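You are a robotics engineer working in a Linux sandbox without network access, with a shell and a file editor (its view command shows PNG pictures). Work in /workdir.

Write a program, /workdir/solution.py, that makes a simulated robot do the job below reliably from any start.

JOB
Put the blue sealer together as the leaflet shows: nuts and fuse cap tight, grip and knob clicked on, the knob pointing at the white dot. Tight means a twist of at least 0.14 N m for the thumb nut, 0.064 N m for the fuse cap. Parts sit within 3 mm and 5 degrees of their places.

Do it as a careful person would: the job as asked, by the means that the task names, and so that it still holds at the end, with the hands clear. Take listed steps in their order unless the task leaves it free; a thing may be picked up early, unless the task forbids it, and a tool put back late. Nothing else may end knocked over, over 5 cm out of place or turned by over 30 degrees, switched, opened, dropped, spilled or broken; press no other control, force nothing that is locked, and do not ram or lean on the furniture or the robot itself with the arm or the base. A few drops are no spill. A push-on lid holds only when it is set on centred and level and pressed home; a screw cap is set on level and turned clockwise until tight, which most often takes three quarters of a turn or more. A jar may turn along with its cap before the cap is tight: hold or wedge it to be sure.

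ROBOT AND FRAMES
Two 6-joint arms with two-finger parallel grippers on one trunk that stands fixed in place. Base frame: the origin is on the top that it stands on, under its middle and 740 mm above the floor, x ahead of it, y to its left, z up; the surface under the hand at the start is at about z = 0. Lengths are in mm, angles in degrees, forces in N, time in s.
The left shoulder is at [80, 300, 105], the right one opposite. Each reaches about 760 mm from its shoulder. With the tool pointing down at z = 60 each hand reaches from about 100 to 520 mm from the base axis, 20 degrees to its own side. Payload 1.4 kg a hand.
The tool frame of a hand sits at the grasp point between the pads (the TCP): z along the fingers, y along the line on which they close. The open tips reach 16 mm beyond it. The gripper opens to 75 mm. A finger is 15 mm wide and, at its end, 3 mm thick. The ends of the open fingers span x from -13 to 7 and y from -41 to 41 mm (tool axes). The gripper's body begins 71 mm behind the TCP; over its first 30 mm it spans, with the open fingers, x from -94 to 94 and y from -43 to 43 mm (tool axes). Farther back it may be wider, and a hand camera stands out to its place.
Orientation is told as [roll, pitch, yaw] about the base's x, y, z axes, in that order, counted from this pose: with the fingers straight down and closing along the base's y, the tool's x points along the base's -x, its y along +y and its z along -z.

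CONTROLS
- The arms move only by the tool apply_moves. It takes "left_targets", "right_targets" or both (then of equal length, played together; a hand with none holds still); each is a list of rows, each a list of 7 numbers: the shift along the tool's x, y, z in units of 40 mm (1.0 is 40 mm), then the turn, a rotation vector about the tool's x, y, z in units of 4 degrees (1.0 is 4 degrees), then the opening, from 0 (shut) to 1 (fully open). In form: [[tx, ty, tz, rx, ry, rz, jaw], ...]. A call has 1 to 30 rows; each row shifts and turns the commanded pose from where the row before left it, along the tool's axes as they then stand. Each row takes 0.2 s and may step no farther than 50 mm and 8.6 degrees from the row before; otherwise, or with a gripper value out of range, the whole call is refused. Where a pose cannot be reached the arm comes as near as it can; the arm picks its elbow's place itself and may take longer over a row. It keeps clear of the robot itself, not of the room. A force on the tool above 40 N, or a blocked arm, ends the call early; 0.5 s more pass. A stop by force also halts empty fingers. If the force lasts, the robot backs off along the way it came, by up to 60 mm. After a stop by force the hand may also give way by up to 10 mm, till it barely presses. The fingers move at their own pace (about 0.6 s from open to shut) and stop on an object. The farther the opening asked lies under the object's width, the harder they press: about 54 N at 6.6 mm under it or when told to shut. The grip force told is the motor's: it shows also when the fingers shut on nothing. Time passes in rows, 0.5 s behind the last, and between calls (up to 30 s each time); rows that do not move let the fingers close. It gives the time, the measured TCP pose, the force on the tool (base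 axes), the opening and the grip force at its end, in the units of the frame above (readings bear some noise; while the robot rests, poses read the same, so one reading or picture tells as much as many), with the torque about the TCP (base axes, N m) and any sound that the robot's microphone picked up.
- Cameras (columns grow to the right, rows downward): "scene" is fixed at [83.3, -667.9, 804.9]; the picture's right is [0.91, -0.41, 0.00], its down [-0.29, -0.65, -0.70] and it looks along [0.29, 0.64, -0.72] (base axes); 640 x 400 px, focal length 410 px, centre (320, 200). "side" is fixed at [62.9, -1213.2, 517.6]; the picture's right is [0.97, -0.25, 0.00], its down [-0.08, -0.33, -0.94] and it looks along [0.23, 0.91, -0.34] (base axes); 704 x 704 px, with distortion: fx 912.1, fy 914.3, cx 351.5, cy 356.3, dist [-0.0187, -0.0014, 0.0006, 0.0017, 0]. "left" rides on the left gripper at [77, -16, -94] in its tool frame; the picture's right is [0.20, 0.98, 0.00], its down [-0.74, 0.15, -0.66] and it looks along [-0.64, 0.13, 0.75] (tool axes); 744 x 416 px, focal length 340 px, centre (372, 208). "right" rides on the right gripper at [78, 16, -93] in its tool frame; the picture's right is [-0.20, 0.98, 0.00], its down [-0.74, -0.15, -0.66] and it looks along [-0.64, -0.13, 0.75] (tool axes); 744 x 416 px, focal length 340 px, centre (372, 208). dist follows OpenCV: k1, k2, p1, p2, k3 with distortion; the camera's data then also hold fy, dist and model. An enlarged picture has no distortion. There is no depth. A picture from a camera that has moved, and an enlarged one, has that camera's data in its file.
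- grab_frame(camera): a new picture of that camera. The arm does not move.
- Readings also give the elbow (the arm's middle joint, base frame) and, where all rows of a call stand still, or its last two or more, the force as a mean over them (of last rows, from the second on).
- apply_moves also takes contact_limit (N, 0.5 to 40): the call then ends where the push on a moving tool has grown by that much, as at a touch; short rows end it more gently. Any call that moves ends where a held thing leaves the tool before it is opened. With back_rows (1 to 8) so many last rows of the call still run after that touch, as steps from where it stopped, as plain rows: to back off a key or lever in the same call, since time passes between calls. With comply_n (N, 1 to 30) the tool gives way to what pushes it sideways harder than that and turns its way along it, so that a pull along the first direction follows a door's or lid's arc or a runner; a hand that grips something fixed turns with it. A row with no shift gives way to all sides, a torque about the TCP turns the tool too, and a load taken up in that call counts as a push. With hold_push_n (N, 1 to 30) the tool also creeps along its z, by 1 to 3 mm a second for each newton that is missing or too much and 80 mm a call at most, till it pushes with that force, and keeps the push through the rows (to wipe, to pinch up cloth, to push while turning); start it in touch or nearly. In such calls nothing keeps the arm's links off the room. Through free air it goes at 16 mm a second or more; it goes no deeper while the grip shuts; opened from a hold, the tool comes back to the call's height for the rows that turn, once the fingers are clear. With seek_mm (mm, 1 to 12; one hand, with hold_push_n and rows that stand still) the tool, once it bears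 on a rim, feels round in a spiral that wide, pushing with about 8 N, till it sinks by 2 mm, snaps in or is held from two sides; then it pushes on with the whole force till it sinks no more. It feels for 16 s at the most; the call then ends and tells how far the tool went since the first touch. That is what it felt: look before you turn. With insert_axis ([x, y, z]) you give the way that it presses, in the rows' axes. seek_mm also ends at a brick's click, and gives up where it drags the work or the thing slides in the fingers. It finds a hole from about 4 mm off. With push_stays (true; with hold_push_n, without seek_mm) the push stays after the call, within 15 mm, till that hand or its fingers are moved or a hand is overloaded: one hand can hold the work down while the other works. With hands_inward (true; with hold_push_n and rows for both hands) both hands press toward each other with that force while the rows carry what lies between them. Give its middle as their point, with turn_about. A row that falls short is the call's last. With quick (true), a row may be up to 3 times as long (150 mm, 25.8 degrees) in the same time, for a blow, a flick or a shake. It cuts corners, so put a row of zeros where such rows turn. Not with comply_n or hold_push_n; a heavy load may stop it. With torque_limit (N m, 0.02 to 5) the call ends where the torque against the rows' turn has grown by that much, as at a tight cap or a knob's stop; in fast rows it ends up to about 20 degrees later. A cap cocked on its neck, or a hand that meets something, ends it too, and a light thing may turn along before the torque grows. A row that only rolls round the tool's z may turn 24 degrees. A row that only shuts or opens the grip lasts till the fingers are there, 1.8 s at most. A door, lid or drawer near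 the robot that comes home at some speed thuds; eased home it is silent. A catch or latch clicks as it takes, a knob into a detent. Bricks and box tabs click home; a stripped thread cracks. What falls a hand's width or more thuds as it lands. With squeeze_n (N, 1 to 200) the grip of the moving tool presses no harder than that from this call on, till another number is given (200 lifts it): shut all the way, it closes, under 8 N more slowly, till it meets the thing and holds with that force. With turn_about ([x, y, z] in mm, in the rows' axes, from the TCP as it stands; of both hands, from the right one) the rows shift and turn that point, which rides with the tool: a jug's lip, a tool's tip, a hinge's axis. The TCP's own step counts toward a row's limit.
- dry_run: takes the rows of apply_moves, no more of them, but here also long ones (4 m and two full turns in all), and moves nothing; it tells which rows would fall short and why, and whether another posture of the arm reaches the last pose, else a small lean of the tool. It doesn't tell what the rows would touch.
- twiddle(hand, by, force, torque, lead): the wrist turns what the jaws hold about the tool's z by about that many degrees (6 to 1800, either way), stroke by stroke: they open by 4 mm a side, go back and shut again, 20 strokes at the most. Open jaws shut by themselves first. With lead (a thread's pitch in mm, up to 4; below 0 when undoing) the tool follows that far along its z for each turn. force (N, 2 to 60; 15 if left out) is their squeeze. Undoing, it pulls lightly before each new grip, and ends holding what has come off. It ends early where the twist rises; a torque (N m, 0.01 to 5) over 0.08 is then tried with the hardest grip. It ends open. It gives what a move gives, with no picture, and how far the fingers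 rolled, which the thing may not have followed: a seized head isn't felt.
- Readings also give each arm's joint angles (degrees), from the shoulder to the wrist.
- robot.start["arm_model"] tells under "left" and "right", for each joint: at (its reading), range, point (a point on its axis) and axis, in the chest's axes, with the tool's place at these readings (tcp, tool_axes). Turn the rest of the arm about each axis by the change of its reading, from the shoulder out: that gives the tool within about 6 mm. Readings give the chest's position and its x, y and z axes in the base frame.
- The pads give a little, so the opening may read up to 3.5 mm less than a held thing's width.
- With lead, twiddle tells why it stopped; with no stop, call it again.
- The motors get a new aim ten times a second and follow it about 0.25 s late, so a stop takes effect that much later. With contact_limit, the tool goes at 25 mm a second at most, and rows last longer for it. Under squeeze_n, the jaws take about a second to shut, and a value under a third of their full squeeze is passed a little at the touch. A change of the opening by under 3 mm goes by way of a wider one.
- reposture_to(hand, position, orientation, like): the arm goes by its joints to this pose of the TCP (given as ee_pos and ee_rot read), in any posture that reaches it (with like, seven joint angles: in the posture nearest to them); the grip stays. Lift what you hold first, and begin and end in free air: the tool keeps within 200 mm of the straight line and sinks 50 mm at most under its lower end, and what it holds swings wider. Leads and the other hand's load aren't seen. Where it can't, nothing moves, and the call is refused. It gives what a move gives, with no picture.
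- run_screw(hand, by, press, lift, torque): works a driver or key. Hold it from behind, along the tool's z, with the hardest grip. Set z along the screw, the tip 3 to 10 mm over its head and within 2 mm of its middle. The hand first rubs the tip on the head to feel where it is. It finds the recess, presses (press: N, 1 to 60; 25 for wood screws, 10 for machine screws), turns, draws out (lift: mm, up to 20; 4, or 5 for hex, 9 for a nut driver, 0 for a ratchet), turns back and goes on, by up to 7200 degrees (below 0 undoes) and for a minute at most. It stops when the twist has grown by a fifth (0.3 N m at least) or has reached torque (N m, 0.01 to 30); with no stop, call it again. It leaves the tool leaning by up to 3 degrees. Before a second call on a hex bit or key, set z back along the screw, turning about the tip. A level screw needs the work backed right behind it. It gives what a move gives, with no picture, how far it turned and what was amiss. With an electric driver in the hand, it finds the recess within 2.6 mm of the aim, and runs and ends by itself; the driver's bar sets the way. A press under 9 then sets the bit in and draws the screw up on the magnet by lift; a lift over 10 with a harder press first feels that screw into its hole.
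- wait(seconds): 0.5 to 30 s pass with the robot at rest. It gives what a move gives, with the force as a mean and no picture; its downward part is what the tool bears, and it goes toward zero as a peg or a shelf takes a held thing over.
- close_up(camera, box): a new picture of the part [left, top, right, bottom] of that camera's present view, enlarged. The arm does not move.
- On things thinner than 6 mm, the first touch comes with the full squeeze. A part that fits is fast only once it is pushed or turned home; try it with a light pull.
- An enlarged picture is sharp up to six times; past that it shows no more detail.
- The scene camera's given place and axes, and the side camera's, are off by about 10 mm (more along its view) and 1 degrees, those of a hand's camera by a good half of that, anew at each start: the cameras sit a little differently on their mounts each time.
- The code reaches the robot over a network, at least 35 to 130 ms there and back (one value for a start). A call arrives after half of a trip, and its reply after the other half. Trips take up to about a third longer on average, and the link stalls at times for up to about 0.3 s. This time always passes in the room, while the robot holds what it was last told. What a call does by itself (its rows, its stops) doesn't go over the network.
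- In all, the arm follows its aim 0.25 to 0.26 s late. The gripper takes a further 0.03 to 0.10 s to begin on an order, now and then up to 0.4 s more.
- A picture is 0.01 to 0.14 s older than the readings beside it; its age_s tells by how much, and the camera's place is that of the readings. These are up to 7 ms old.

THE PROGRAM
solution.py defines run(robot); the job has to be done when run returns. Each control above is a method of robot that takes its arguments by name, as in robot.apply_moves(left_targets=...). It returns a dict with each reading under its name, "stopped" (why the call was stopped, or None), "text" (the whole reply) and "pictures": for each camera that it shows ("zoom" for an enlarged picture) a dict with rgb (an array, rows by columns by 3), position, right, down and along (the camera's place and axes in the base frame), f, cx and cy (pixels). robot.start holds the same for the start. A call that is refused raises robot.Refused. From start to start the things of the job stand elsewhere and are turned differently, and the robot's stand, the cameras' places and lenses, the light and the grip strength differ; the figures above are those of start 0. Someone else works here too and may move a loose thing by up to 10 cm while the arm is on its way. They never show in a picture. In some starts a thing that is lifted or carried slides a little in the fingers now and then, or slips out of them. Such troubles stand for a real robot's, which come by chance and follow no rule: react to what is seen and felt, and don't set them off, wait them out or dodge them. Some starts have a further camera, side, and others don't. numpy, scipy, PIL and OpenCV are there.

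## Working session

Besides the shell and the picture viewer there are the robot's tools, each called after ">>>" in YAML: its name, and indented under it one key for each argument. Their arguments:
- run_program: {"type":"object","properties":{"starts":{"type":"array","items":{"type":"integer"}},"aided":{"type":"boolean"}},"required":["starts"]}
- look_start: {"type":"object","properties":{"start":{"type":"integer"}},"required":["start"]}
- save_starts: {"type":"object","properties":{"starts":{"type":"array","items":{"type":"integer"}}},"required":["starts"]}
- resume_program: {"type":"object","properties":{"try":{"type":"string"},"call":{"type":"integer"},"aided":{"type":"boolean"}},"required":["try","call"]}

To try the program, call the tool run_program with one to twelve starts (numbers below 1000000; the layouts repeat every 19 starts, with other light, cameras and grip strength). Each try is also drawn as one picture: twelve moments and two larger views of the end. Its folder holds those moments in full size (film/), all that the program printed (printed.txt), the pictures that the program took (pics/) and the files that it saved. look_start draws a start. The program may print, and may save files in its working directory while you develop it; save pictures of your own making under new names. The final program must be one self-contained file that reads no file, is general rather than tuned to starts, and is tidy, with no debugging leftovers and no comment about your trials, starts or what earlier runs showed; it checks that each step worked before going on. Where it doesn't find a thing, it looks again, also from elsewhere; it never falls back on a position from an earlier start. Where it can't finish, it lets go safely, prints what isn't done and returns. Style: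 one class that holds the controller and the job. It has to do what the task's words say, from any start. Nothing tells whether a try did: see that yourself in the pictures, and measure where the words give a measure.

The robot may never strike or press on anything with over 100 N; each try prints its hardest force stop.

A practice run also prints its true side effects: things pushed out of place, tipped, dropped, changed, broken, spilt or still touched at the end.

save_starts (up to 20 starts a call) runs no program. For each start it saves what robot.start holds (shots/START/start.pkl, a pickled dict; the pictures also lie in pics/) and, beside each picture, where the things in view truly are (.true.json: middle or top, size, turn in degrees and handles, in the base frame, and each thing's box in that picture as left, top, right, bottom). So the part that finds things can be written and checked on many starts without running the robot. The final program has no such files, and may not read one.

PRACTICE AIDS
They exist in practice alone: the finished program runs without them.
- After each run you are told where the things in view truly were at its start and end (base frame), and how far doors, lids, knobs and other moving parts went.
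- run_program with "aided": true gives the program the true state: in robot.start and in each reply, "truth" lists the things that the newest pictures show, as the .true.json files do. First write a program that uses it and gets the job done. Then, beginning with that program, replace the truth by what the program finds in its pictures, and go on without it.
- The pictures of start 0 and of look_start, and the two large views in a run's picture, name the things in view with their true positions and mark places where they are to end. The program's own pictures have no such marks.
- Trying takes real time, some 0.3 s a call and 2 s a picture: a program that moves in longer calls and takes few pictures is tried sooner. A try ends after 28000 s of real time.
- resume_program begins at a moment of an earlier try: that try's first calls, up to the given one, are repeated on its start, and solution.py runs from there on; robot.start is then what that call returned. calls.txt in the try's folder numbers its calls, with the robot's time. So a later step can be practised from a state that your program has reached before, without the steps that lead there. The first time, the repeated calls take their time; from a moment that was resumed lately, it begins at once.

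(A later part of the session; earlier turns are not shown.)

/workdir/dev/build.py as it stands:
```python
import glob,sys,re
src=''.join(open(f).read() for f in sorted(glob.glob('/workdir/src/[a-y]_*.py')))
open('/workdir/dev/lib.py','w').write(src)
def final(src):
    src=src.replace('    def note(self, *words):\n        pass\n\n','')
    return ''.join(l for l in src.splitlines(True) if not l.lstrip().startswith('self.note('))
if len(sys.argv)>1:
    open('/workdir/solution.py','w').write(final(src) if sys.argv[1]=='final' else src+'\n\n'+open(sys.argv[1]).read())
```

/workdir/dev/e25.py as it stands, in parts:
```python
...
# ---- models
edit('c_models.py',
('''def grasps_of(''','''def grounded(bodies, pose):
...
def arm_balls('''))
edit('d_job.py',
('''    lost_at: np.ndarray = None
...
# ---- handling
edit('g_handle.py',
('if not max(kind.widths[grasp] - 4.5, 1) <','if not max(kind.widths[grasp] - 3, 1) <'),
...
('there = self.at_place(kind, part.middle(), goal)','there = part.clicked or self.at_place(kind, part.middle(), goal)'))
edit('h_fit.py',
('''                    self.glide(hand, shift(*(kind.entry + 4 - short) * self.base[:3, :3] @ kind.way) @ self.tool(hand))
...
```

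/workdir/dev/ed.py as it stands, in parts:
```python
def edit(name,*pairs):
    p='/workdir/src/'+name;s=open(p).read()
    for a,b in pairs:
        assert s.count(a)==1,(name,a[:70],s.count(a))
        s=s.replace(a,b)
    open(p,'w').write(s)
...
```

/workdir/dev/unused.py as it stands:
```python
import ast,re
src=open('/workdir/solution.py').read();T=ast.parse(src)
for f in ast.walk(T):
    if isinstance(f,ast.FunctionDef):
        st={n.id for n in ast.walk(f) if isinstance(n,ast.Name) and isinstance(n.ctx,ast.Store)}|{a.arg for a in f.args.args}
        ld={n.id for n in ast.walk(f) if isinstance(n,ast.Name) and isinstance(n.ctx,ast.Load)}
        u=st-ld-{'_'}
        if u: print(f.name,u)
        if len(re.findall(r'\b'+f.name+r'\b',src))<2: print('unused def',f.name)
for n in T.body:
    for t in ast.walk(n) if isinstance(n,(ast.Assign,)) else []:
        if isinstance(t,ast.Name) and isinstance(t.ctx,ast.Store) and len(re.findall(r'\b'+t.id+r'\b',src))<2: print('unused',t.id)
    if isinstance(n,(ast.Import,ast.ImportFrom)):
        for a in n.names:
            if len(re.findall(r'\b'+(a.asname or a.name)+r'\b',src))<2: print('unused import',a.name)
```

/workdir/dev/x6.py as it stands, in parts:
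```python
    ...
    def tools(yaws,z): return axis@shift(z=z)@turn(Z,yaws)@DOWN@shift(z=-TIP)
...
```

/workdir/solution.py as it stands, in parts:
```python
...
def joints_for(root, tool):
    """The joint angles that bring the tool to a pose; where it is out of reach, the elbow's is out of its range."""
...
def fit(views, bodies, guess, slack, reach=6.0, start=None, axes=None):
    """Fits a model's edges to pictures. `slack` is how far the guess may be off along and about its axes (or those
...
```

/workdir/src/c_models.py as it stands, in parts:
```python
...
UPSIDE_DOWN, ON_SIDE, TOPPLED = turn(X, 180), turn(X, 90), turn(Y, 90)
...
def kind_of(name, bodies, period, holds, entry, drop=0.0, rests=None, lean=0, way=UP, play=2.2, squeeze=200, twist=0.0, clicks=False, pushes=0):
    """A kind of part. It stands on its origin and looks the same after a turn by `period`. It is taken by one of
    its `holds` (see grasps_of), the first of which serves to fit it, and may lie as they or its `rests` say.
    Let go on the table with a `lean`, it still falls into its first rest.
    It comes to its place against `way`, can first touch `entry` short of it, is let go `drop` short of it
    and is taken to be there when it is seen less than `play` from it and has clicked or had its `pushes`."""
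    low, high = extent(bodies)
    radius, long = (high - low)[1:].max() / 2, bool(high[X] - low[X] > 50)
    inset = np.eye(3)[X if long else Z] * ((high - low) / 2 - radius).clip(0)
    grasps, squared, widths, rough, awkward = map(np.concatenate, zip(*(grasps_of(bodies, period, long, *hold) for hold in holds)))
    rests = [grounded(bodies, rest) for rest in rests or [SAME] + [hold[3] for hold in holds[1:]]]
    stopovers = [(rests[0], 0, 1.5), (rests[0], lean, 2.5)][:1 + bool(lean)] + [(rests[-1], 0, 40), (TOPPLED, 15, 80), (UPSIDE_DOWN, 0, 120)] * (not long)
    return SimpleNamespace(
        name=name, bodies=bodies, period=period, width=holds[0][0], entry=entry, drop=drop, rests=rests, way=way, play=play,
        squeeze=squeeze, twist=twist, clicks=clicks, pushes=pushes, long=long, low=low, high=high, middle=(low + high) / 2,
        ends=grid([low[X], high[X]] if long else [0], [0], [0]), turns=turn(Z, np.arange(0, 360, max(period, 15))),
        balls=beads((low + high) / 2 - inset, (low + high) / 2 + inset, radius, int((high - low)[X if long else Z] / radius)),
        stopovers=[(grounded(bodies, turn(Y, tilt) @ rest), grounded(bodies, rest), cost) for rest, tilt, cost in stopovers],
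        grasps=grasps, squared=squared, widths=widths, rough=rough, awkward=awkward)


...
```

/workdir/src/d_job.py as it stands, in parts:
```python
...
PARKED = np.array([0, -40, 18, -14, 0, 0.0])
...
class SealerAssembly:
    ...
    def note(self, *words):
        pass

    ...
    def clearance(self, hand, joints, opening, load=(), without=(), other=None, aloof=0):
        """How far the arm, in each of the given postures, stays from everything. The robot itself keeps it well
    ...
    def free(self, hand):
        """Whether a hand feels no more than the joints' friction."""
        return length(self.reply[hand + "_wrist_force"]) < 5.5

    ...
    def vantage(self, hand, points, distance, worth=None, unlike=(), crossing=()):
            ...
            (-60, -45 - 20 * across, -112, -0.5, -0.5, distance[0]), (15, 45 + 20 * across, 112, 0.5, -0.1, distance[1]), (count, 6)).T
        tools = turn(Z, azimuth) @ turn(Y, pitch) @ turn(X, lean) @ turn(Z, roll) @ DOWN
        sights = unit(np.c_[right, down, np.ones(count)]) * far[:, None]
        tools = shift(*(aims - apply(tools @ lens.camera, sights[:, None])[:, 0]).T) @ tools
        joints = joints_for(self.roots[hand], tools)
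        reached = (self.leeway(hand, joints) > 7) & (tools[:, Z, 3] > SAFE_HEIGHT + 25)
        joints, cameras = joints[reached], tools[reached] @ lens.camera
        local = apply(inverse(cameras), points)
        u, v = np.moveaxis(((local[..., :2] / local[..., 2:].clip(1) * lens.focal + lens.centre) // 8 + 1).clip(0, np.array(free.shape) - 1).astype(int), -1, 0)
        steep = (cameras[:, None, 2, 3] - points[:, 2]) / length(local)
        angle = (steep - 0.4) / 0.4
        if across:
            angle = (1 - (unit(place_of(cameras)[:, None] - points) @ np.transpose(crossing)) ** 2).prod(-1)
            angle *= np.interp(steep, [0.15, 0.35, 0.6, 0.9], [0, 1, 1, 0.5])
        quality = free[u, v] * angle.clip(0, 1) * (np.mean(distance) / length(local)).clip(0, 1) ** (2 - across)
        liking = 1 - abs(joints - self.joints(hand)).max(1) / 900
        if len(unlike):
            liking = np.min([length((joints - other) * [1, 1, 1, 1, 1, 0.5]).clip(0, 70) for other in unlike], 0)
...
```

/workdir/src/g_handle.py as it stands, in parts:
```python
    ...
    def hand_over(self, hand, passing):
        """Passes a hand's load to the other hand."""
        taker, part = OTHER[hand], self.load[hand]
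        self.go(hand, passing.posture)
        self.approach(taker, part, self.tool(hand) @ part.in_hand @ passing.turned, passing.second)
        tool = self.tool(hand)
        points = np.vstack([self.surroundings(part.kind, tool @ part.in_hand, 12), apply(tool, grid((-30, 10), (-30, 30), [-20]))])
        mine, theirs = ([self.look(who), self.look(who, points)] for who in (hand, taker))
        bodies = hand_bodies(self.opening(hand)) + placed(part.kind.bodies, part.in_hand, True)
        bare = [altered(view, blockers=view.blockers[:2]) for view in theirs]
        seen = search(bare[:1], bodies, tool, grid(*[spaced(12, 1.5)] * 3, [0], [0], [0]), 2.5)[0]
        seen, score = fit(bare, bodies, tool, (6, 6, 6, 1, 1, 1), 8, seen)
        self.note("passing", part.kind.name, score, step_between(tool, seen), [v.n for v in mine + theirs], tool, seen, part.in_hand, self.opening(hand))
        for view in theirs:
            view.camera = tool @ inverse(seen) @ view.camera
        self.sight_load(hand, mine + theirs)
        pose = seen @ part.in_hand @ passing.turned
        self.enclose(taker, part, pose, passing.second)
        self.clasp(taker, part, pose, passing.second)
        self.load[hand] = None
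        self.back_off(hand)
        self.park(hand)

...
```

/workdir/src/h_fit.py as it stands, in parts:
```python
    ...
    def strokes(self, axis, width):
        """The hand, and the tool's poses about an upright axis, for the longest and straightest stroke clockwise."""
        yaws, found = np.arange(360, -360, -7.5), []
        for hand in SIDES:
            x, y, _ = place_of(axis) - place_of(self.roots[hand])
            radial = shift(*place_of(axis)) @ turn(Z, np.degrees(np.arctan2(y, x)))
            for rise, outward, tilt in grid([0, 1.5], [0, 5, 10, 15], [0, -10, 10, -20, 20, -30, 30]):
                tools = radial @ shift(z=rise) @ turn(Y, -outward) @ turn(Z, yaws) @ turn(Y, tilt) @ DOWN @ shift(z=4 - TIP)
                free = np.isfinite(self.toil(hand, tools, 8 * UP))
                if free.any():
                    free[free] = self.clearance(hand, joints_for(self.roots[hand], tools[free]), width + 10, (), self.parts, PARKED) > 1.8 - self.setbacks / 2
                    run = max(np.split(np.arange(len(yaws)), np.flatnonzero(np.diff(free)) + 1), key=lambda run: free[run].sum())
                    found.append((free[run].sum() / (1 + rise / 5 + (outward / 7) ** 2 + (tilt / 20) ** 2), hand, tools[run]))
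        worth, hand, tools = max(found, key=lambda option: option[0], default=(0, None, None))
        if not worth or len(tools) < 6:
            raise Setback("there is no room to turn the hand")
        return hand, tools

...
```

```bash
cd /workdir/dev; export OMP_NUM_THREADS=1; python - <<'E'
from ed import *
edit('c_models.py',('''    stopovers = [(rests[0], 0, 1.5), (rests[0], lean, 2.5)][:1 + bool(lean)] + [(rests[-1], 0, 40), (TOPPLED, 15, 80), (UPSIDE_DOWN, 0, 120)] * (not long)
''','''    stopovers = [(rests[0], 0, 1.5), (rests[0], lean, 2.5)][:1 + bool(lean)]
    stopovers += [(rests[-1], 0, 40), (TOPPLED, 15, 80), (UPSIDE_DOWN, 0, 120)] * (not long)
'''))
edit('d_job.py',('''        u, v = np.moveaxis(((local[..., :2] / local[..., 2:].clip(1) * lens.focal + lens.centre) // 8 + 1).clip(0, np.array(free.shape) - 1).astype(int), -1, 0)
''','''        cells = (local[..., :2] / local[..., 2:].clip(1) * lens.focal + lens.centre) // 8 + 1
        u, v = np.moveaxis(cells.clip(0, np.array(free.shape) - 1).astype(int), -1, 0)
'''))
edit('h_fit.py',('''                    free[free] = self.clearance(hand, joints_for(self.roots[hand], tools[free]), width + 10, (), self.parts, PARKED) > 1.8 - self.setbacks / 2
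''','''                    postures = joints_for(self.roots[hand], tools[free])
                    free[free] = self.clearance(hand, postures, width + 10, (), self.parts, PARKED) > 1.8 - self.setbacks / 2
'''))
edit('g_handle.py',('''        seen, score = fit(bare, bodies, tool, (6, 6, 6, 1, 1, 1), 8, seen)
        self.note("passing", part.kind.name, score, ''','''        seen = fit(bare, bodies, tool, (6, 6, 6, 1, 1, 1), 8, seen)[0]
        self.note("passing", part.kind.name, 0, '''))
E
python build.py final; python -m py_compile ../solution.py; python unused.py; rm -rf src_029; cp -r ../src src_029; cp ../solution.py final_029.py; rm -f /tmp/strips.pkl /tmp/lowbase.pkl; rm -rf /tmp/fake*; df -h /workdir /tmp | cat; pgrep -a python
```

```text
unused def __init__
spot {'self'}
surroundings {'self'}
Filesystem      Size  Used Avail Use% Mounted on
/dev/vda        252G  7.5G   74G  10% /
/dev/vda        252G  7.5G   74G  10% /
```

>>> run_program:
  starts: [96,97,100,101,103,104,105,106,107,108,110,112]

```text
start 96: the program ran to its end; ended at 2124 s after 1357 calls; force stops 0; side effects: none; picture: runs/029_start96/film.png
truly, at the start (base frame, mm): sealer base middle [393.0, 136.0, 45.0], turned -92.0 degrees; insulating bar middle [271.0, 129.0, 7.0], turned 80.0 degrees; heating element middle [348.0, 419.0, 18.0], turned -86.0 degrees; strip cover middle [548.0, 400.0, 8.0], turned 13.0 degrees; clamp strip middle [130.0, -61.0, 4.0], turned -142.0 degrees; clamp strip middle [596.0, -160.0, 4.0], turned 144.0 degrees; fuse middle [279.0, 474.0, 24.0], turned 94.0 degrees; pressure arm middle [217.0, 239.0, 23.0], turned -89.0 degrees; hinge pin middle [126.0, 190.0, 7.0], turned 146.0 degrees; thumb nut middle [188.0, 52.0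, 9.0], turned -95.0 degrees; thumb nut middle [325.0, -57.0, 9.0], turned -74.0 degrees; thumb nut middle [282.0, -23.0, 9.0], turned -2.0 degrees; thumb nut middle [282.0, -128.0, 9.0], turned 146.0 degrees; fuse cap middle [230.0, -84.0, 11.0], turned -79.0 degrees; timer knob middle [393.0, -100.0, 9.0], turned -116.0 degrees; palm grip middle [172.0, -175.0, 13.0], turned 179.0 degrees
truly, at the end (base frame, mm): sealer base middle [393.0, 136.0, 45.0], turned -92.0 degrees; insulating bar middle [417.0, 155.0, 57.0], turned 88.0 degrees; heating element middle [416.0, 155.0, 62.0], turned 88.0 degrees; strip cover middle [417.0, 155.0, 58.0], turned -92.0 degrees; clamp strip middle [442.0, 154.0, 56.0], turned -92.0 degrees; clamp strip middle [392.0, 156.0, 56.0], turned -92.0 degrees; fuse middle [357.0, 215.0, 66.0], turned 103.0 degrees; pressure arm middle [417.0, 143.0, 90.0], turned -91.0 degrees; hinge pin middle [406.0, 11.0, 78.0], turned -90.0 degrees; thumb nut middle [414.0, 63.0, 75.0], turned -48.0 degrees; thumb nut middle [443.0, 154.0, 69.0], turned -117.0 degrees; thumb nut middle [420.0, 247.0, 75.0], turned -3.0 degrees; thumb nut middle [392.0, 156.0, 69.0], turned 171.0 degrees; fuse cap middle [357.0, 215.0, 77.0], turned -19.0 degrees; timer knob middle [354.0, 102.0, 59.0], turned -93.0 degrees; palm grip middle [420.0, 264.0, 116.0], turned 44.0 degrees
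Setback: the thumb nut is not where it was
Setback: the timer knob does not sit right
The sealer is put together.

start 97: the program ran to its end; ended at 2631 s after 1864 calls; force stops 0; side effects: none; picture: runs/029_start97/film.png
truly, at the start (base frame, mm): sealer base middle [370.0, 42.0, 45.0], turned -97.0 degrees; insulating bar middle [119.0, 36.0, 7.0], turned 68.0 degrees; heating element middle [396.0, 312.0, 18.0], turned -94.0 degrees; strip cover middle [559.0, 311.0, 8.0], turned -13.0 degrees; clamp strip middle [407.0, -263.0, 4.0], turned -91.0 degrees; clamp strip middle [522.0, -276.0, 4.0], turned -21.0 degrees; fuse middle [336.0, 377.0, 24.0], turned 86.0 degrees; pressure arm middle [236.0, 53.0, 23.0], turned -91.0 degrees; hinge pin middle [534.0, 222.0, 8.0], turned -98.0 degrees; thumb nut middle [160.0, -88.0, 9.0], turned 57.0 degrees; thumb nut middle [311.0, -198.0, 9.0], turned -15.0 degrees; thumb nut middle [420.0, -151.0, 9.0], turned -134.0 degrees; thumb nut middle [244.0, -132.0, 9.0], turned 107.0 degrees; fuse cap middle [309.0, -264.0, 11.0], turned 58.0 degrees; timer knob middle [325.0, -317.0, 9.0], turned 101.0 degrees; palm grip middle [252.0, -275.0, 13.0], turned 87.0 degrees
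truly, at the end (base frame, mm): sealer base middle [374.0, 45.0, 45.0], turned -97.0 degrees; insulating bar middle [400.0, 62.0, 57.0], turned 83.0 degrees; heating element middle [399.0, 62.0, 62.0], turned 83.0 degrees; strip cover middle [400.0, 62.0, 58.0], turned -97.0 degrees; clamp strip middle [375.0, 66.0, 56.0], turned -97.0 degrees; clamp strip middle [426.0, 60.0, 56.0], turned 83.0 degrees; fuse middle [345.0, 127.0, 66.0], turned 69.0 degrees; pressure arm middle [398.0, 50.0, 90.0], turned -97.0 degrees; hinge pin middle [375.0, -81.0, 78.0], turned -96.0 degrees; thumb nut middle [411.0, 154.0, 75.0], turned -51.0 degrees; thumb nut middle [425.0, 59.0, 69.0], turned -2.0 degrees; thumb nut middle [375.0, 65.0, 69.0], turned 25.0 degrees; thumb nut middle [389.0, -29.0, 75.0], turned 76.0 degrees; fuse cap middle [345.0, 127.0, 77.0], turned 81.0 degrees; timer knob middle [332.0, 15.0, 59.0], turned -98.0 degrees; palm grip middle [413.0, 170.0, 116.0], turned 125.0 degrees
Setback: the insulating bar does not go in
Setback: the clamp strip does not go in
The sealer is put together.

start 100: the program ran to its end; ended at 2342 s after 1582 calls; force stops 0; side effects: none; picture: runs/029_start100/film.png
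truly, at the start (base frame, mm): sealer base middle [409.0, 231.0, 45.0], turned -90.0 degrees; insulating bar middle [60.0, 463.0, 7.0], turned -107.0 degrees; heating element middle [392.0, 503.0, 18.0], turned -93.0 degrees; strip cover middle [574.0, 512.0, 8.0], turned 54.0 degrees; clamp strip middle [403.0, -23.0, 4.0], turned -89.0 degrees; clamp strip middle [553.0, -106.0, 4.0], turned 29.0 degrees; pressure arm middle [220.0, 190.0, 23.0], turned -91.0 degrees; hinge pin middle [143.0, 248.0, 7.0], turned 125.0 degrees; thumb nut middle [284.0, 72.0, 9.0], turned 107.0 degrees; thumb nut middle [293.0, -29.0, 9.0], turned 70.0 degrees; thumb nut middle [327.0, 49.0, 9.0], turned -178.0 degrees; thumb nut middle [267.0, 122.0, 9.0], turned -127.0 degrees; fuse cap middle [173.0, -74.0, 11.0], turned 77.0 degrees; timer knob middle [381.0, -129.0, 9.0], turned -2.0 degrees; palm grip middle [228.0, -15.0, 13.0], turned -63.0 degrees; black divider middle [393.0, -267.0, 20.0], turned -90.0 degrees
truly, at the end (base frame, mm): sealer base middle [409.0, 231.0, 45.0], turned -90.0 degrees; insulating bar middle [433.0, 250.0, 57.0], turned 90.0 degrees; heating element middle [433.0, 251.0, 62.0], turned 90.0 degrees; strip cover middle [433.0, 250.0, 58.0], turned -90.0 degrees; clamp strip middle [459.0, 250.0, 56.0], turned -90.0 degrees; clamp strip middle [408.0, 250.0, 56.0], turned 90.0 degrees; pressure arm middle [433.0, 238.0, 90.0], turned -90.0 degrees; hinge pin middle [426.0, 106.0, 78.0], turned -85.0 degrees; thumb nut middle [433.0, 159.0, 75.0], turned 126.0 degrees; thumb nut middle [408.0, 251.0, 69.0], turned 94.0 degrees; thumb nut middle [459.0, 251.0, 69.0], turned 86.0 degrees; thumb nut middle [433.0, 343.0, 75.0], turned -126.0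 degrees; fuse cap middle [371.0, 308.0, 77.0], turned 142.0 degrees; timer knob middle [371.0, 195.0, 59.0], turned -89.0 degrees; palm grip middle [433.0, 359.0, 116.0], turned -168.0 degrees; cream divider middle [273.0, -267.0, 20.0], turned -90.0 degrees
Setback: the thumb nut was not caught
Setback: the pressure arm does not sit right
Setback: the hinge pin does not go in
The sealer is put together.

start 101: the program ran to its end; ended at 2526 s after 1714 calls; force stops 0; side effects: none; picture: runs/029_start101/film.png
truly, at the start (base frame, mm): sealer base middle [408.0, -2.0, 45.0], turned -88.0 degrees; insulating bar middle [163.0, 260.0, 7.0], turned -56.0 degrees; heating element middle [356.0, 288.0, 18.0], turned -100.0 degrees; strip cover middle [498.0, 325.0, 8.0], turned -16.0 degrees; clamp strip middle [218.0, -341.0, 4.0], turned 178.0 degrees; clamp strip middle [592.0, -256.0, 4.0], turned -54.0 degrees; fuse middle [302.0, 358.0, 24.0], turned 80.0 degrees; pressure arm middle [154.0, 29.0, 23.0], turned -79.0 degrees; hinge pin middle [297.0, 285.0, 15.0], turned 94.0 degrees; thumb nut middle [284.0, -82.0, 9.0], turned -38.0 degrees; thumb nut middle [255.0, -133.0, 9.0], turned -84.0 degrees; thumb nut middle [294.0, -184.0, 9.0], turned 14.0 degrees; thumb nut middle [296.0, -241.0, 9.0], turned -164.0 degrees; fuse cap middle [419.0, -284.0, 11.0], turned 31.0 degrees; timer knob middle [358.0, -253.0, 9.0], turned -10.0 degrees; palm grip middle [83.0, -154.0, 13.0], turned -16.0 degrees
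truly, at the end (base frame, mm): sealer base middle [408.0, -2.0, 45.0], turned -88.0 degrees; insulating bar middle [431.0, 19.0, 57.0], turned -88.0 degrees; heating element middle [431.0, 19.0, 62.0], turned 92.0 degrees; strip cover middle [431.0, 9.0, 58.0], turned -88.0 degrees; clamp strip middle [457.0, 20.0, 56.0], turned 92.0 degrees; clamp strip middle [406.0, 17.0, 56.0], turned 92.0 degrees; fuse middle [367.0, 74.0, 66.0], turned 47.0 degrees; pressure arm middle [432.0, 6.0, 90.0], turned -88.0 degrees; hinge pin middle [430.0, -126.0, 78.0], turned -88.0 degrees; thumb nut middle [428.0, 111.0, 75.0], turned -33.0 degrees; thumb nut middle [457.0, 20.0, 69.0], turned -105.0 degrees; thumb nut middle [406.0, 18.0, 69.0], turned -34.0 degrees; thumb nut middle [435.0, -73.0, 75.0], turned 180.0 degrees; fuse cap middle [367.0, 74.0, 77.0], turned 48.0 degrees; timer knob middle [372.0, -39.0, 59.0], turned -88.0 degrees; palm grip middle [428.0, 127.0, 116.0], turned 0.0 degrees
Setback: the insulating bar does not go in
Setback: the insulating bar slipped out of the right hand
The sealer is put together.

start 103: the program ran to its end; ended at 2131 s after 1432 calls; force stops 0; side effects: none; picture: runs/029_start103/film.png
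truly, at the start (base frame, mm): sealer base middle [404.0, 235.0, 45.0], turned -93.0 degrees; insulating bar middle [150.0, 476.0, 7.0], turned 59.0 degrees; heating element middle [405.0, 511.0, 18.0], turned -89.0 degrees; strip cover middle [524.0, 559.0, 8.0], turned 116.0 degrees; clamp strip middle [168.0, 113.0, 4.0], turned 74.0 degrees; clamp strip middle [560.0, -91.0, 4.0], turned -131.0 degrees; fuse middle [339.0, 570.0, 24.0], turned 91.0 degrees; pressure arm middle [244.0, 340.0, 23.0], turned 97.0 degrees; hinge pin middle [325.0, 450.0, 16.0], turned 2.0 degrees; thumb nut middle [289.0, 136.0, 9.0], turned -133.0 degrees; thumb nut middle [348.0, -85.0, 9.0], turned 83.0 degrees; thumb nut middle [278.0, -1.0, 9.0], turned 155.0 degrees; thumb nut middle [434.0, -37.0, 9.0], turned -32.0 degrees; fuse cap middle [304.0, -119.0, 11.0], turned -163.0 degrees; timer knob middle [400.0, -132.0, 9.0], turned 110.0 degrees; palm grip middle [165.0, -15.0, 13.0], turned -175.0 degrees
truly, at the end (base frame, mm): sealer base middle [405.0, 235.0, 45.0], turned -93.0 degrees; insulating bar middle [429.0, 253.0, 57.0], turned -93.0 degrees; heating element middle [430.0, 254.0, 62.0], turned 86.0 degrees; strip cover middle [430.0, 253.0, 58.0], turned 87.0 degrees; clamp strip middle [455.0, 253.0, 56.0], turned 87.0 degrees; clamp strip middle [404.0, 256.0, 56.0], turned -93.0 degrees; fuse middle [371.0, 316.0, 66.0], turned 44.0 degrees; pressure arm middle [429.0, 241.0, 90.0], turned -94.0 degrees; hinge pin middle [414.0, 109.0, 78.0], turned -93.0 degrees; thumb nut middle [424.0, 162.0, 75.0], turned -118.0 degrees; thumb nut middle [455.0, 252.0, 69.0], turned 102.0 degrees; thumb nut middle [435.0, 346.0, 75.0], turned 167.0 degrees;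 thumb nut middle [404.0, 255.0, 69.0], turned -33.0 degrees; fuse cap middle [371.0, 315.0, 77.0], turned -104.0 degrees; timer knob middle [365.0, 203.0, 59.0], turned -94.0 degrees; palm grip middle [437.0, 362.0, 116.0], turned 136.0 degrees
The sealer is put together.

start 104: the program ran to its end; ended at 2740 s after 1747 calls; force stops 0; side effects: none; picture: runs/029_start104/film.png
truly, at the start (base frame, mm): sealer base middle [357.0, 343.0, 45.0], turned -87.0 degrees; insulating bar middle [72.0, 513.0, 7.0], turned 66.0 degrees; heating element middle [334.0, 613.0, 18.0], turned -87.0 degrees; strip cover middle [445.0, 580.0, 8.0], turned -73.0 degrees; clamp strip middle [440.0, 79.0, 4.0], turned -62.0 degrees; clamp strip middle [593.0, 27.0, 4.0], turned -83.0 degrees; fuse middle [265.0, 670.0, 24.0], turned 93.0 degrees; pressure arm middle [189.0, 299.0, 23.0], turned 73.0 degrees; hinge pin middle [484.0, 519.0, 7.0], turned 176.0 degrees; thumb nut middle [278.0, 159.0, 9.0], turned 79.0 degrees; thumb nut middle [312.0, 24.0, 9.0], turned 93.0 degrees; thumb nut middle [319.0, 152.0, 9.0], turned 62.0 degrees; thumb nut middle [360.0, 108.0, 9.0], turned 148.0 degrees; fuse cap middle [130.0, 77.0, 11.0], turned -97.0 degrees; timer knob middle [355.0, 58.0, 9.0], turned 98.0 degrees; palm grip middle [249.0, 78.0, 13.0], turned 95.0 degrees
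truly, at the end (base frame, mm): sealer base middle [356.0, 342.0, 45.0], turned -87.0 degrees; insulating bar middle [379.0, 364.0, 57.0], turned -87.0 degrees; heating element middle [379.0, 363.0, 62.0], turned 94.0 degrees; strip cover middle [379.0, 364.0, 58.0], turned -86.0 degrees; clamp strip middle [405.0, 366.0, 56.0], turned 93.0 degrees; clamp strip middle [354.0, 362.0, 56.0], turned 93.0 degrees; fuse middle [314.0, 418.0, 66.0], turned 62.0 degrees; pressure arm middle [380.0, 351.0, 90.0], turned -87.0 degrees; hinge pin middle [380.0, 219.0, 78.0], turned -88.0 degrees; thumb nut middle [354.0, 362.0, 69.0], turned 96.0 degrees; thumb nut middle [374.0, 456.0, 75.0], turned 61.0 degrees; thumb nut middle [384.0, 272.0, 75.0], turned 100.0 degrees; thumb nut middle [404.0, 365.0, 69.0], turned 69.0 degrees; fuse cap middle [314.0, 418.0, 77.0], turned -16.0 degrees; timer knob middle [320.0, 305.0, 59.0], turned -88.0 degrees; palm grip middle [373.0, 471.0, 116.0], turned 8.0 degrees
Setback: the heating element does not sit right
Setback: the thumb nut is not where it was
Setback: the clamp strip is not where it was
Setback: the clamp strip was not caught
Setback: the right arm was stopped: out of reach
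Setback: the pressure arm does not sit right
The sealer is put together.

start 105: the program ran to its end; ended at 2144 s after 1414 calls; force stops 0; side effects: none; picture: runs/029_start105/film.png
truly, at the start (base frame, mm): sealer base middle [386.0, 220.0, 45.0], turned -88.0 degrees; insulating bar middle [170.0, 451.0, 7.0], turned -100.0 degrees; heating element middle [372.0, 503.0, 18.0], turned -91.0 degrees; strip cover middle [617.0, 476.0, 8.0], turned 165.0 degrees; clamp strip middle [390.0, -28.0, 4.0], turned -91.0 degrees; clamp strip middle [462.0, -57.0, 4.0], turned -81.0 degrees; fuse middle [308.0, 564.0, 24.0], turned 89.0 degrees; pressure arm middle [192.0, 219.0, 23.0], turned -93.0 degrees; hinge pin middle [455.0, 436.0, 7.0], turned 106.0 degrees; thumb nut middle [289.0, 148.0, 9.0], turned -8.0 degrees; thumb nut middle [287.0, 77.0, 9.0], turned -93.0 degrees; thumb nut middle [311.0, 33.0, 9.0], turned 88.0 degrees; thumb nut middle [333.0, -8.0, 9.0], turned 70.0 degrees; fuse cap middle [248.0, -18.0, 11.0], turned 117.0 degrees; timer knob middle [345.0, -72.0, 9.0], turned 168.0 degrees; palm grip middle [112.0, -2.0, 13.0], turned 140.0 degrees
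truly, at the end (base frame, mm): sealer base middle [395.0, 226.0, 45.0], turned -84.0 degrees; insulating bar middle [417.0, 248.0, 57.0], turned 96.0 degrees; heating element middle [417.0, 248.0, 62.0], turned 96.0 degrees; strip cover middle [418.0, 248.0, 58.0], turned 96.0 degrees; clamp strip middle [443.0, 251.0, 56.0], turned -84.0 degrees; clamp strip middle [392.0, 245.0, 56.0], turned 96.0 degrees; fuse middle [349.0, 299.0, 66.0], turned 124.0 degrees; pressure arm middle [419.0, 236.0, 90.0], turned -84.0 degrees; hinge pin middle [426.0, 104.0, 78.0], turned -83.0 degrees; thumb nut middle [443.0, 251.0, 69.0], turned -42.0 degrees; thumb nut middle [407.0, 340.0, 75.0], turned -6.0 degrees; thumb nut middle [427.0, 157.0, 75.0], turned 123.0 degrees; thumb nut middle [392.0, 245.0, 69.0], turned 74.0 degrees; fuse cap middle [349.0, 299.0, 77.0], turned -176.0 degrees; timer knob middle [361.0, 187.0, 59.0], turned -84.0 degrees; palm grip middle [407.0, 357.0, 116.0], turned -5.0 degrees
Setback: the thumb nut was not caught
The sealer is put together.

start 106: the program ran to its end; ended at 2839 s after 1833 calls; force stops 0; side effects: none; picture: runs/029_start106/film.png
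truly, at the start (base frame, mm): sealer base middle [406.0, 331.0, 45.0], turned -92.0 degrees; insulating bar middle [101.0, 547.0, 7.0], turned -89.0 degrees; heating element middle [331.0, 618.0, 18.0], turned -82.0 degrees; strip cover middle [526.0, 635.0, 8.0], turned -118.0 degrees; clamp strip middle [440.0, 11.0, 4.0], turned 97.0 degrees; clamp strip middle [585.0, 25.0, 4.0], turned -125.0 degrees; pressure arm middle [199.0, 282.0, 23.0], turned -105.0 degrees; hinge pin middle [77.0, 523.0, 7.0], turned 169.0 degrees; thumb nut middle [288.0, 130.0, 9.0], turned -106.0 degrees; thumb nut middle [189.0, 78.0, 9.0], turned 89.0 degrees; thumb nut middle [442.0, 125.0, 9.0], turned -31.0 degrees; thumb nut middle [351.0, 133.0, 9.0], turned -78.0 degrees; fuse cap middle [268.0, -43.0, 11.0], turned -10.0 degrees; timer knob middle [329.0, 53.0, 9.0], turned -76.0 degrees; palm grip middle [53.0, 159.0, 13.0], turned 162.0 degrees; black divider middle [393.0, -167.0, 20.0], turned -90.0 degrees
truly, at the end (base frame, mm): sealer base middle [407.0, 331.0, 45.0], turned -92.0 degrees; insulating bar middle [431.0, 351.0, 57.0], turned 88.0 degrees; heating element middle [431.0, 350.0, 62.0], turned -92.0 degrees; strip cover middle [432.0, 351.0, 58.0], turned -92.0 degrees; clamp strip middle [457.0, 350.0, 56.0], turned -92.0 degrees; clamp strip middle [406.0, 352.0, 56.0], turned -92.0 degrees; pressure arm middle [431.0, 337.0, 90.0], turned -92.0 degrees; hinge pin middle [420.0, 205.0, 78.0], turned 91.0 degrees; thumb nut middle [429.0, 258.0, 75.0], turned -77.0 degrees; thumb nut middle [434.0, 442.0, 75.0], turned 98.0 degrees; thumb nut middle [457.0, 349.0, 69.0], turned -116.0 degrees; thumb nut middle [406.0, 351.0, 69.0], turned -1.0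 degrees; fuse cap middle [371.0, 410.0, 77.0], turned 46.0 degrees; timer knob middle [368.0, 297.0, 59.0], turned -93.0 degrees; palm grip middle [434.0, 458.0, 116.0], turned 100.0 degrees; cream divider middle [273.0, -167.0, 20.0], turned -90.0 degrees
Setback: the thumb nut is not where it was
Setback: the thumb nut does not sit in the fingers as it should
Setback: the hinge pin does not go in
Setback: the hinge pin does not go in
Setback: the pressure arm does not sit right
Setback: the left arm was stopped: out of reach
Setback: the left arm was stopped: out of reach
The sealer is put together.

start 107: the program ran to its end; ended at 2333 s after 1488 calls; force stops 0; side effects: none; picture: runs/029_start107/film.png
truly, at the start (base frame, mm): sealer base middle [399.0, 227.0, 45.0], turned -92.0 degrees; insulating bar middle [55.0, 449.0, 7.0], turned -111.0 degrees; heating element middle [362.0, 506.0, 18.0], turned -78.0 degrees; strip cover middle [443.0, 500.0, 8.0], turned -91.0 degrees; clamp strip middle [416.0, -139.0, 4.0], turned -177.0 degrees; clamp strip middle [437.0, -24.0, 4.0], turned 77.0 degrees; fuse middle [286.0, 551.0, 24.0], turned 102.0 degrees; pressure arm middle [152.0, 269.0, 23.0], turned 91.0 degrees; hinge pin middle [190.0, 505.0, 7.0], turned 42.0 degrees; thumb nut middle [253.0, 116.0, 9.0], turned 81.0 degrees; thumb nut middle [201.0, 41.0, 9.0], turned 96.0 degrees; thumb nut middle [372.0, 37.0, 9.0], turned 114.0 degrees; thumb nut middle [277.0, -8.0, 9.0], turned -178.0 degrees; fuse cap middle [240.0, -50.0, 11.0], turned 47.0 degrees; timer knob middle [312.0, -57.0, 9.0], turned -39.0 degrees; palm grip middle [128.0, 20.0, 13.0], turned -77.0 degrees
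truly, at the end (base frame, mm): sealer base middle [398.0, 227.0, 45.0], turned -92.0 degrees; insulating bar middle [423.0, 246.0, 57.0], turned 88.0 degrees; heating element middle [423.0, 247.0, 62.0], turned 88.0 degrees; strip cover middle [424.0, 246.0, 58.0], turned 88.0 degrees; clamp strip middle [397.0, 247.0, 56.0], turned -92.0 degrees; fuse middle [363.0, 306.0, 66.0], turned 131.0 degrees; pressure arm middle [422.0, 234.0, 90.0], turned -92.0 degrees; hinge pin middle [411.0, 101.0, 78.0], turned -91.0 degrees; thumb nut middle [420.0, 154.0, 75.0], turned 114.0 degrees; thumb nut middle [426.0, 338.0, 75.0], turned 104.0 degrees; thumb nut middle [398.0, 247.0, 69.0], turned 116.0 degrees; thumb nut middle [449.0, 245.0, 69.0], turned 132.0 degrees; fuse cap middle [363.0, 306.0, 77.0], turned 106.0 degrees; timer knob middle [359.0, 193.0, 59.0], turned -92.0 degrees; palm grip middle [427.0, 355.0, 116.0], turned 132.0 degrees; cream divider middle [273.0, -267.0, 20.0], turned -90.0 degrees
Setback: the insulating bar was not caught
The sealer is put together.

start 108: the program ran to its end; ended at 2073 s after 1365 calls; force stops 0; side effects: none; picture: runs/029_start108/film.png
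truly, at the start (base frame, mm): sealer base middle [361.0, 134.0, 45.0], turned -90.0 degrees; insulating bar middle [481.0, 240.0, 7.0], turned 94.0 degrees; heating element middle [385.0, 399.0, 18.0], turned -91.0 degrees; strip cover middle [542.0, 403.0, 8.0], turned 165.0 degrees; clamp strip middle [404.0, -100.0, 4.0], turned -87.0 degrees; clamp strip middle [526.0, -221.0, 4.0], turned 145.0 degrees; fuse middle [321.0, 460.0, 24.0], turned 89.0 degrees; pressure arm middle [137.0, 48.0, 23.0], turned 85.0 degrees; hinge pin middle [232.0, 362.0, 7.0], turned 35.0 degrees; thumb nut middle [255.0, 41.0, 9.0], turned -176.0 degrees; thumb nut middle [224.0, -3.0, 9.0], turned -140.0 degrees; thumb nut middle [356.0, -46.0, 9.0], turned 90.0 degrees; thumb nut middle [290.0, -97.0, 9.0], turned 62.0 degrees; fuse cap middle [95.0, -155.0, 11.0], turned -24.0 degrees; timer knob middle [473.0, -101.0, 9.0], turned -18.0 degrees; palm grip middle [212.0, -138.0, 13.0], turned -11.0 degrees
truly, at the end (base frame, mm): sealer base middle [362.0, 134.0, 45.0], turned -90.0 degrees; heating element middle [385.0, 154.0, 62.0], turned 90.0 degrees; strip cover middle [386.0, 156.0, 58.0], turned 90.0 degrees; clamp strip middle [411.0, 154.0, 56.0], turned -90.0 degrees; clamp strip middle [360.0, 155.0, 56.0], turned -90.0 degrees; pressure arm middle [386.0, 141.0, 90.0], turned -89.0 degrees; hinge pin middle [379.0, 9.0, 78.0], turned -89.0 degrees; thumb nut middle [385.0, 247.0, 75.0], turned -156.0 degrees; thumb nut middle [386.0, 63.0, 75.0], turned -76.0 degrees; thumb nut middle [360.0, 154.0, 69.0], turned 172.0 degrees; thumb nut middle [411.0, 155.0, 69.0], turned 12.0 degrees; fuse cap middle [323.0, 212.0, 77.0], turned -158.0 degrees; timer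 knob middle [324.0, 99.0, 59.0], turned -90.0 degrees; palm grip middle [385.0, 262.0, 116.0], turned -115.0 degrees; cream divider middle [273.0, -367.0, 20.0], turned -90.0 degrees; cream divider middle [313.0, -367.0, 20.0], turned -90.0 degrees
Setback: the clamp strip slipped out of the right hand
Setback: the left arm was stopped: out of reach
The sealer is put together.

start 110: the program ran to its end; ended at 1883 s after 1246 calls; force stops 0; side effects: none; picture: runs/029_start110/film.png
truly, at the start (base frame, mm): sealer base middle [408.0, 214.0, 45.0], turned -88.0 degrees; insulating bar middle [128.0, 473.0, 7.0], turned -93.0 degrees; heating element middle [406.0, 501.0, 18.0], turned -98.0 degrees; strip cover middle [529.0, 553.0, 8.0], turned 51.0 degrees; clamp strip middle [422.0, -31.0, 4.0], turned -94.0 degrees; clamp strip middle [582.0, -61.0, 4.0], turned 68.0 degrees; fuse middle [349.0, 569.0, 24.0], turned 82.0 degrees; pressure arm middle [234.0, 262.0, 23.0], turned -82.0 degrees; hinge pin middle [304.0, 614.0, 7.0], turned -65.0 degrees; thumb nut middle [276.0, 69.0, 9.0], turned 135.0 degrees; thumb nut middle [250.0, 12.0, 9.0], turned 118.0 degrees; thumb nut middle [315.0, 15.0, 9.0], turned 89.0 degrees; thumb nut middle [289.0, -48.0, 9.0], turned 76.0 degrees; fuse cap middle [348.0, -116.0, 11.0], turned 113.0 degrees; timer knob middle [370.0, -64.0, 9.0], turned -112.0 degrees; palm grip middle [210.0, -83.0, 13.0], turned 83.0 degrees
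truly, at the end (base frame, mm): sealer base middle [408.0, 214.0, 45.0], turned -88.0 degrees; insulating bar middle [431.0, 235.0, 57.0], turned 92.0 degrees; heating element middle [431.0, 235.0, 62.0], turned 92.0 degrees; strip cover middle [431.0, 235.0, 58.0], turned -88.0 degrees; clamp strip middle [456.0, 236.0, 56.0], turned -88.0 degrees; clamp strip middle [407.0, 234.0, 56.0], turned 92.0 degrees; fuse middle [367.0, 291.0, 66.0], turned 122.0 degrees; pressure arm middle [432.0, 222.0, 90.0], turned -87.0 degrees; hinge pin middle [430.0, 89.0, 78.0], turned -89.0 degrees; thumb nut middle [435.0, 143.0, 75.0], turned 169.0 degrees; thumb nut middle [457.0, 236.0, 69.0], turned 55.0 degrees; thumb nut middle [428.0, 327.0, 75.0], turned 91.0 degrees; thumb nut middle [406.0, 234.0, 69.0], turned 95.0 degrees; fuse cap middle [367.0, 290.0, 77.0], turned 177.0 degrees; timer knob middle [372.0, 177.0, 59.0], turned -87.0 degrees; palm grip middle [426.0, 343.0, 116.0], turned 102.0 degrees
Setback: the right arm was stopped: out of reach
The sealer is put together.

start 112: the program ran to its end; ended at 3233 s after 2214 calls; force stops 0; side effects: none; picture: runs/029_start112/film.png
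truly, at the start (base frame, mm): sealer base middle [382.0, 138.0, 45.0], turned -81.0 degrees; insulating bar middle [152.0, 390.0, 7.0], turned 8.0 degrees; heating element middle [360.0, 411.0, 18.0], turned -93.0 degrees; strip cover middle [490.0, 433.0, 8.0], turned 54.0 degrees; clamp strip middle [400.0, -133.0, 4.0], turned -88.0 degrees; clamp strip middle [513.0, -167.0, 4.0], turned -171.0 degrees; fuse middle [298.0, 474.0, 24.0], turned 87.0 degrees; pressure arm middle [169.0, 192.0, 23.0], turned 78.0 degrees; hinge pin middle [214.0, 400.0, 21.0], turned 98.0 degrees; thumb nut middle [265.0, 56.0, 9.0], turned 71.0 degrees; thumb nut middle [229.0, -85.0, 9.0], turned -21.0 degrees; thumb nut middle [230.0, -31.0, 9.0], turned -26.0 degrees; thumb nut middle [458.0, -109.0, 9.0], turned -124.0 degrees; fuse cap middle [323.0, -162.0, 11.0], turned -140.0 degrees; timer knob middle [450.0, -227.0, 9.0], turned 3.0 degrees; palm grip middle [212.0, -182.0, 13.0], turned 28.0 degrees
truly, at the end (base frame, mm): sealer base middle [383.0, 138.0, 45.0], turned -81.0 degrees; insulating bar middle [403.0, 162.0, 57.0], turned -81.0 degrees; heating element middle [404.0, 162.0, 62.0], turned 99.0 degrees; strip cover middle [404.0, 162.0, 58.0], turned -81.0 degrees; clamp strip middle [429.0, 166.0, 56.0], turned -81.0 degrees; clamp strip middle [379.0, 158.0, 56.0], turned -81.0 degrees; fuse middle [333.0, 210.0, 66.0], turned 97.0 degrees; pressure arm middle [405.0, 150.0, 90.0], turned -81.0 degrees; hinge pin middle [419.0, 18.0, 78.0], turned -82.0 degrees; thumb nut middle [389.0, 253.0, 75.0], turned 75.0 degrees; thumb nut middle [418.0, 71.0, 75.0], turned 77.0 degrees; thumb nut middle [429.0, 166.0, 69.0], turned -67.0 degrees; thumb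 nut middle [378.0, 158.0, 69.0], turned -123.0 degrees; fuse cap middle [333.0, 209.0, 77.0], turned -84.0 degrees; timer knob middle [351.0, 98.0, 59.0], turned -81.0 degrees; palm grip middle [387.0, 270.0, 116.0], turned -115.0 degrees
Setback: the insulating bar does not go in
Setback: the thumb nut was not caught
Setback: the pressure arm does not sit right
Setback: the hinge pin does not go in
The sealer is put together.
```

```bash
cd /workdir/runs/029_start101; ls; ls pics | wc -l; ls pics | head -5; head -c 600 calls.txt; cat printed.txt; grep -rl "truly" . | head
```

```text
calls.txt
film
film.png
pics
printed.txt
solution.py
1166
000_left.json
000_left.png
000_right.json
000_right.png
000_scene.json
1 0.8 s apply_moves
2 1.6 s reposture_to
3 3.4 s apply_moves
4 3.5 s grab_frame
5 3.6 s close_up
6 4.6 s apply_moves
7 5.4 s reposture_to
8 7.3 s apply_moves
9 7.3 s grab_frame
10 7.5 s close_up
11 10.8 s apply_moves
12 10.9 s grab_frame
13 18.6 s apply_moves
14 18.6 s grab_frame
15 25.3 s apply_moves
16 25.4 s grab_frame
17 29.7 s apply_moves
18 29.8 s grab_frame
19 36.6 s apply_moves
20 39.7 s apply_moves
21 39.8 s grab_frame
22 46.8 s apply_moves
23 46.9 s grab_frame
24 49.1 s apply_moves
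25 49.2 s grab_frame
26 56.0 s apply_moves
27 56.1 s grab_frame
28 59.2 s apply_moves
29 62.9 s apply_mSetback: the insulating bar does not go in
Setback: the insulating bar slipped out of the right hand
The sealer is put together.
```

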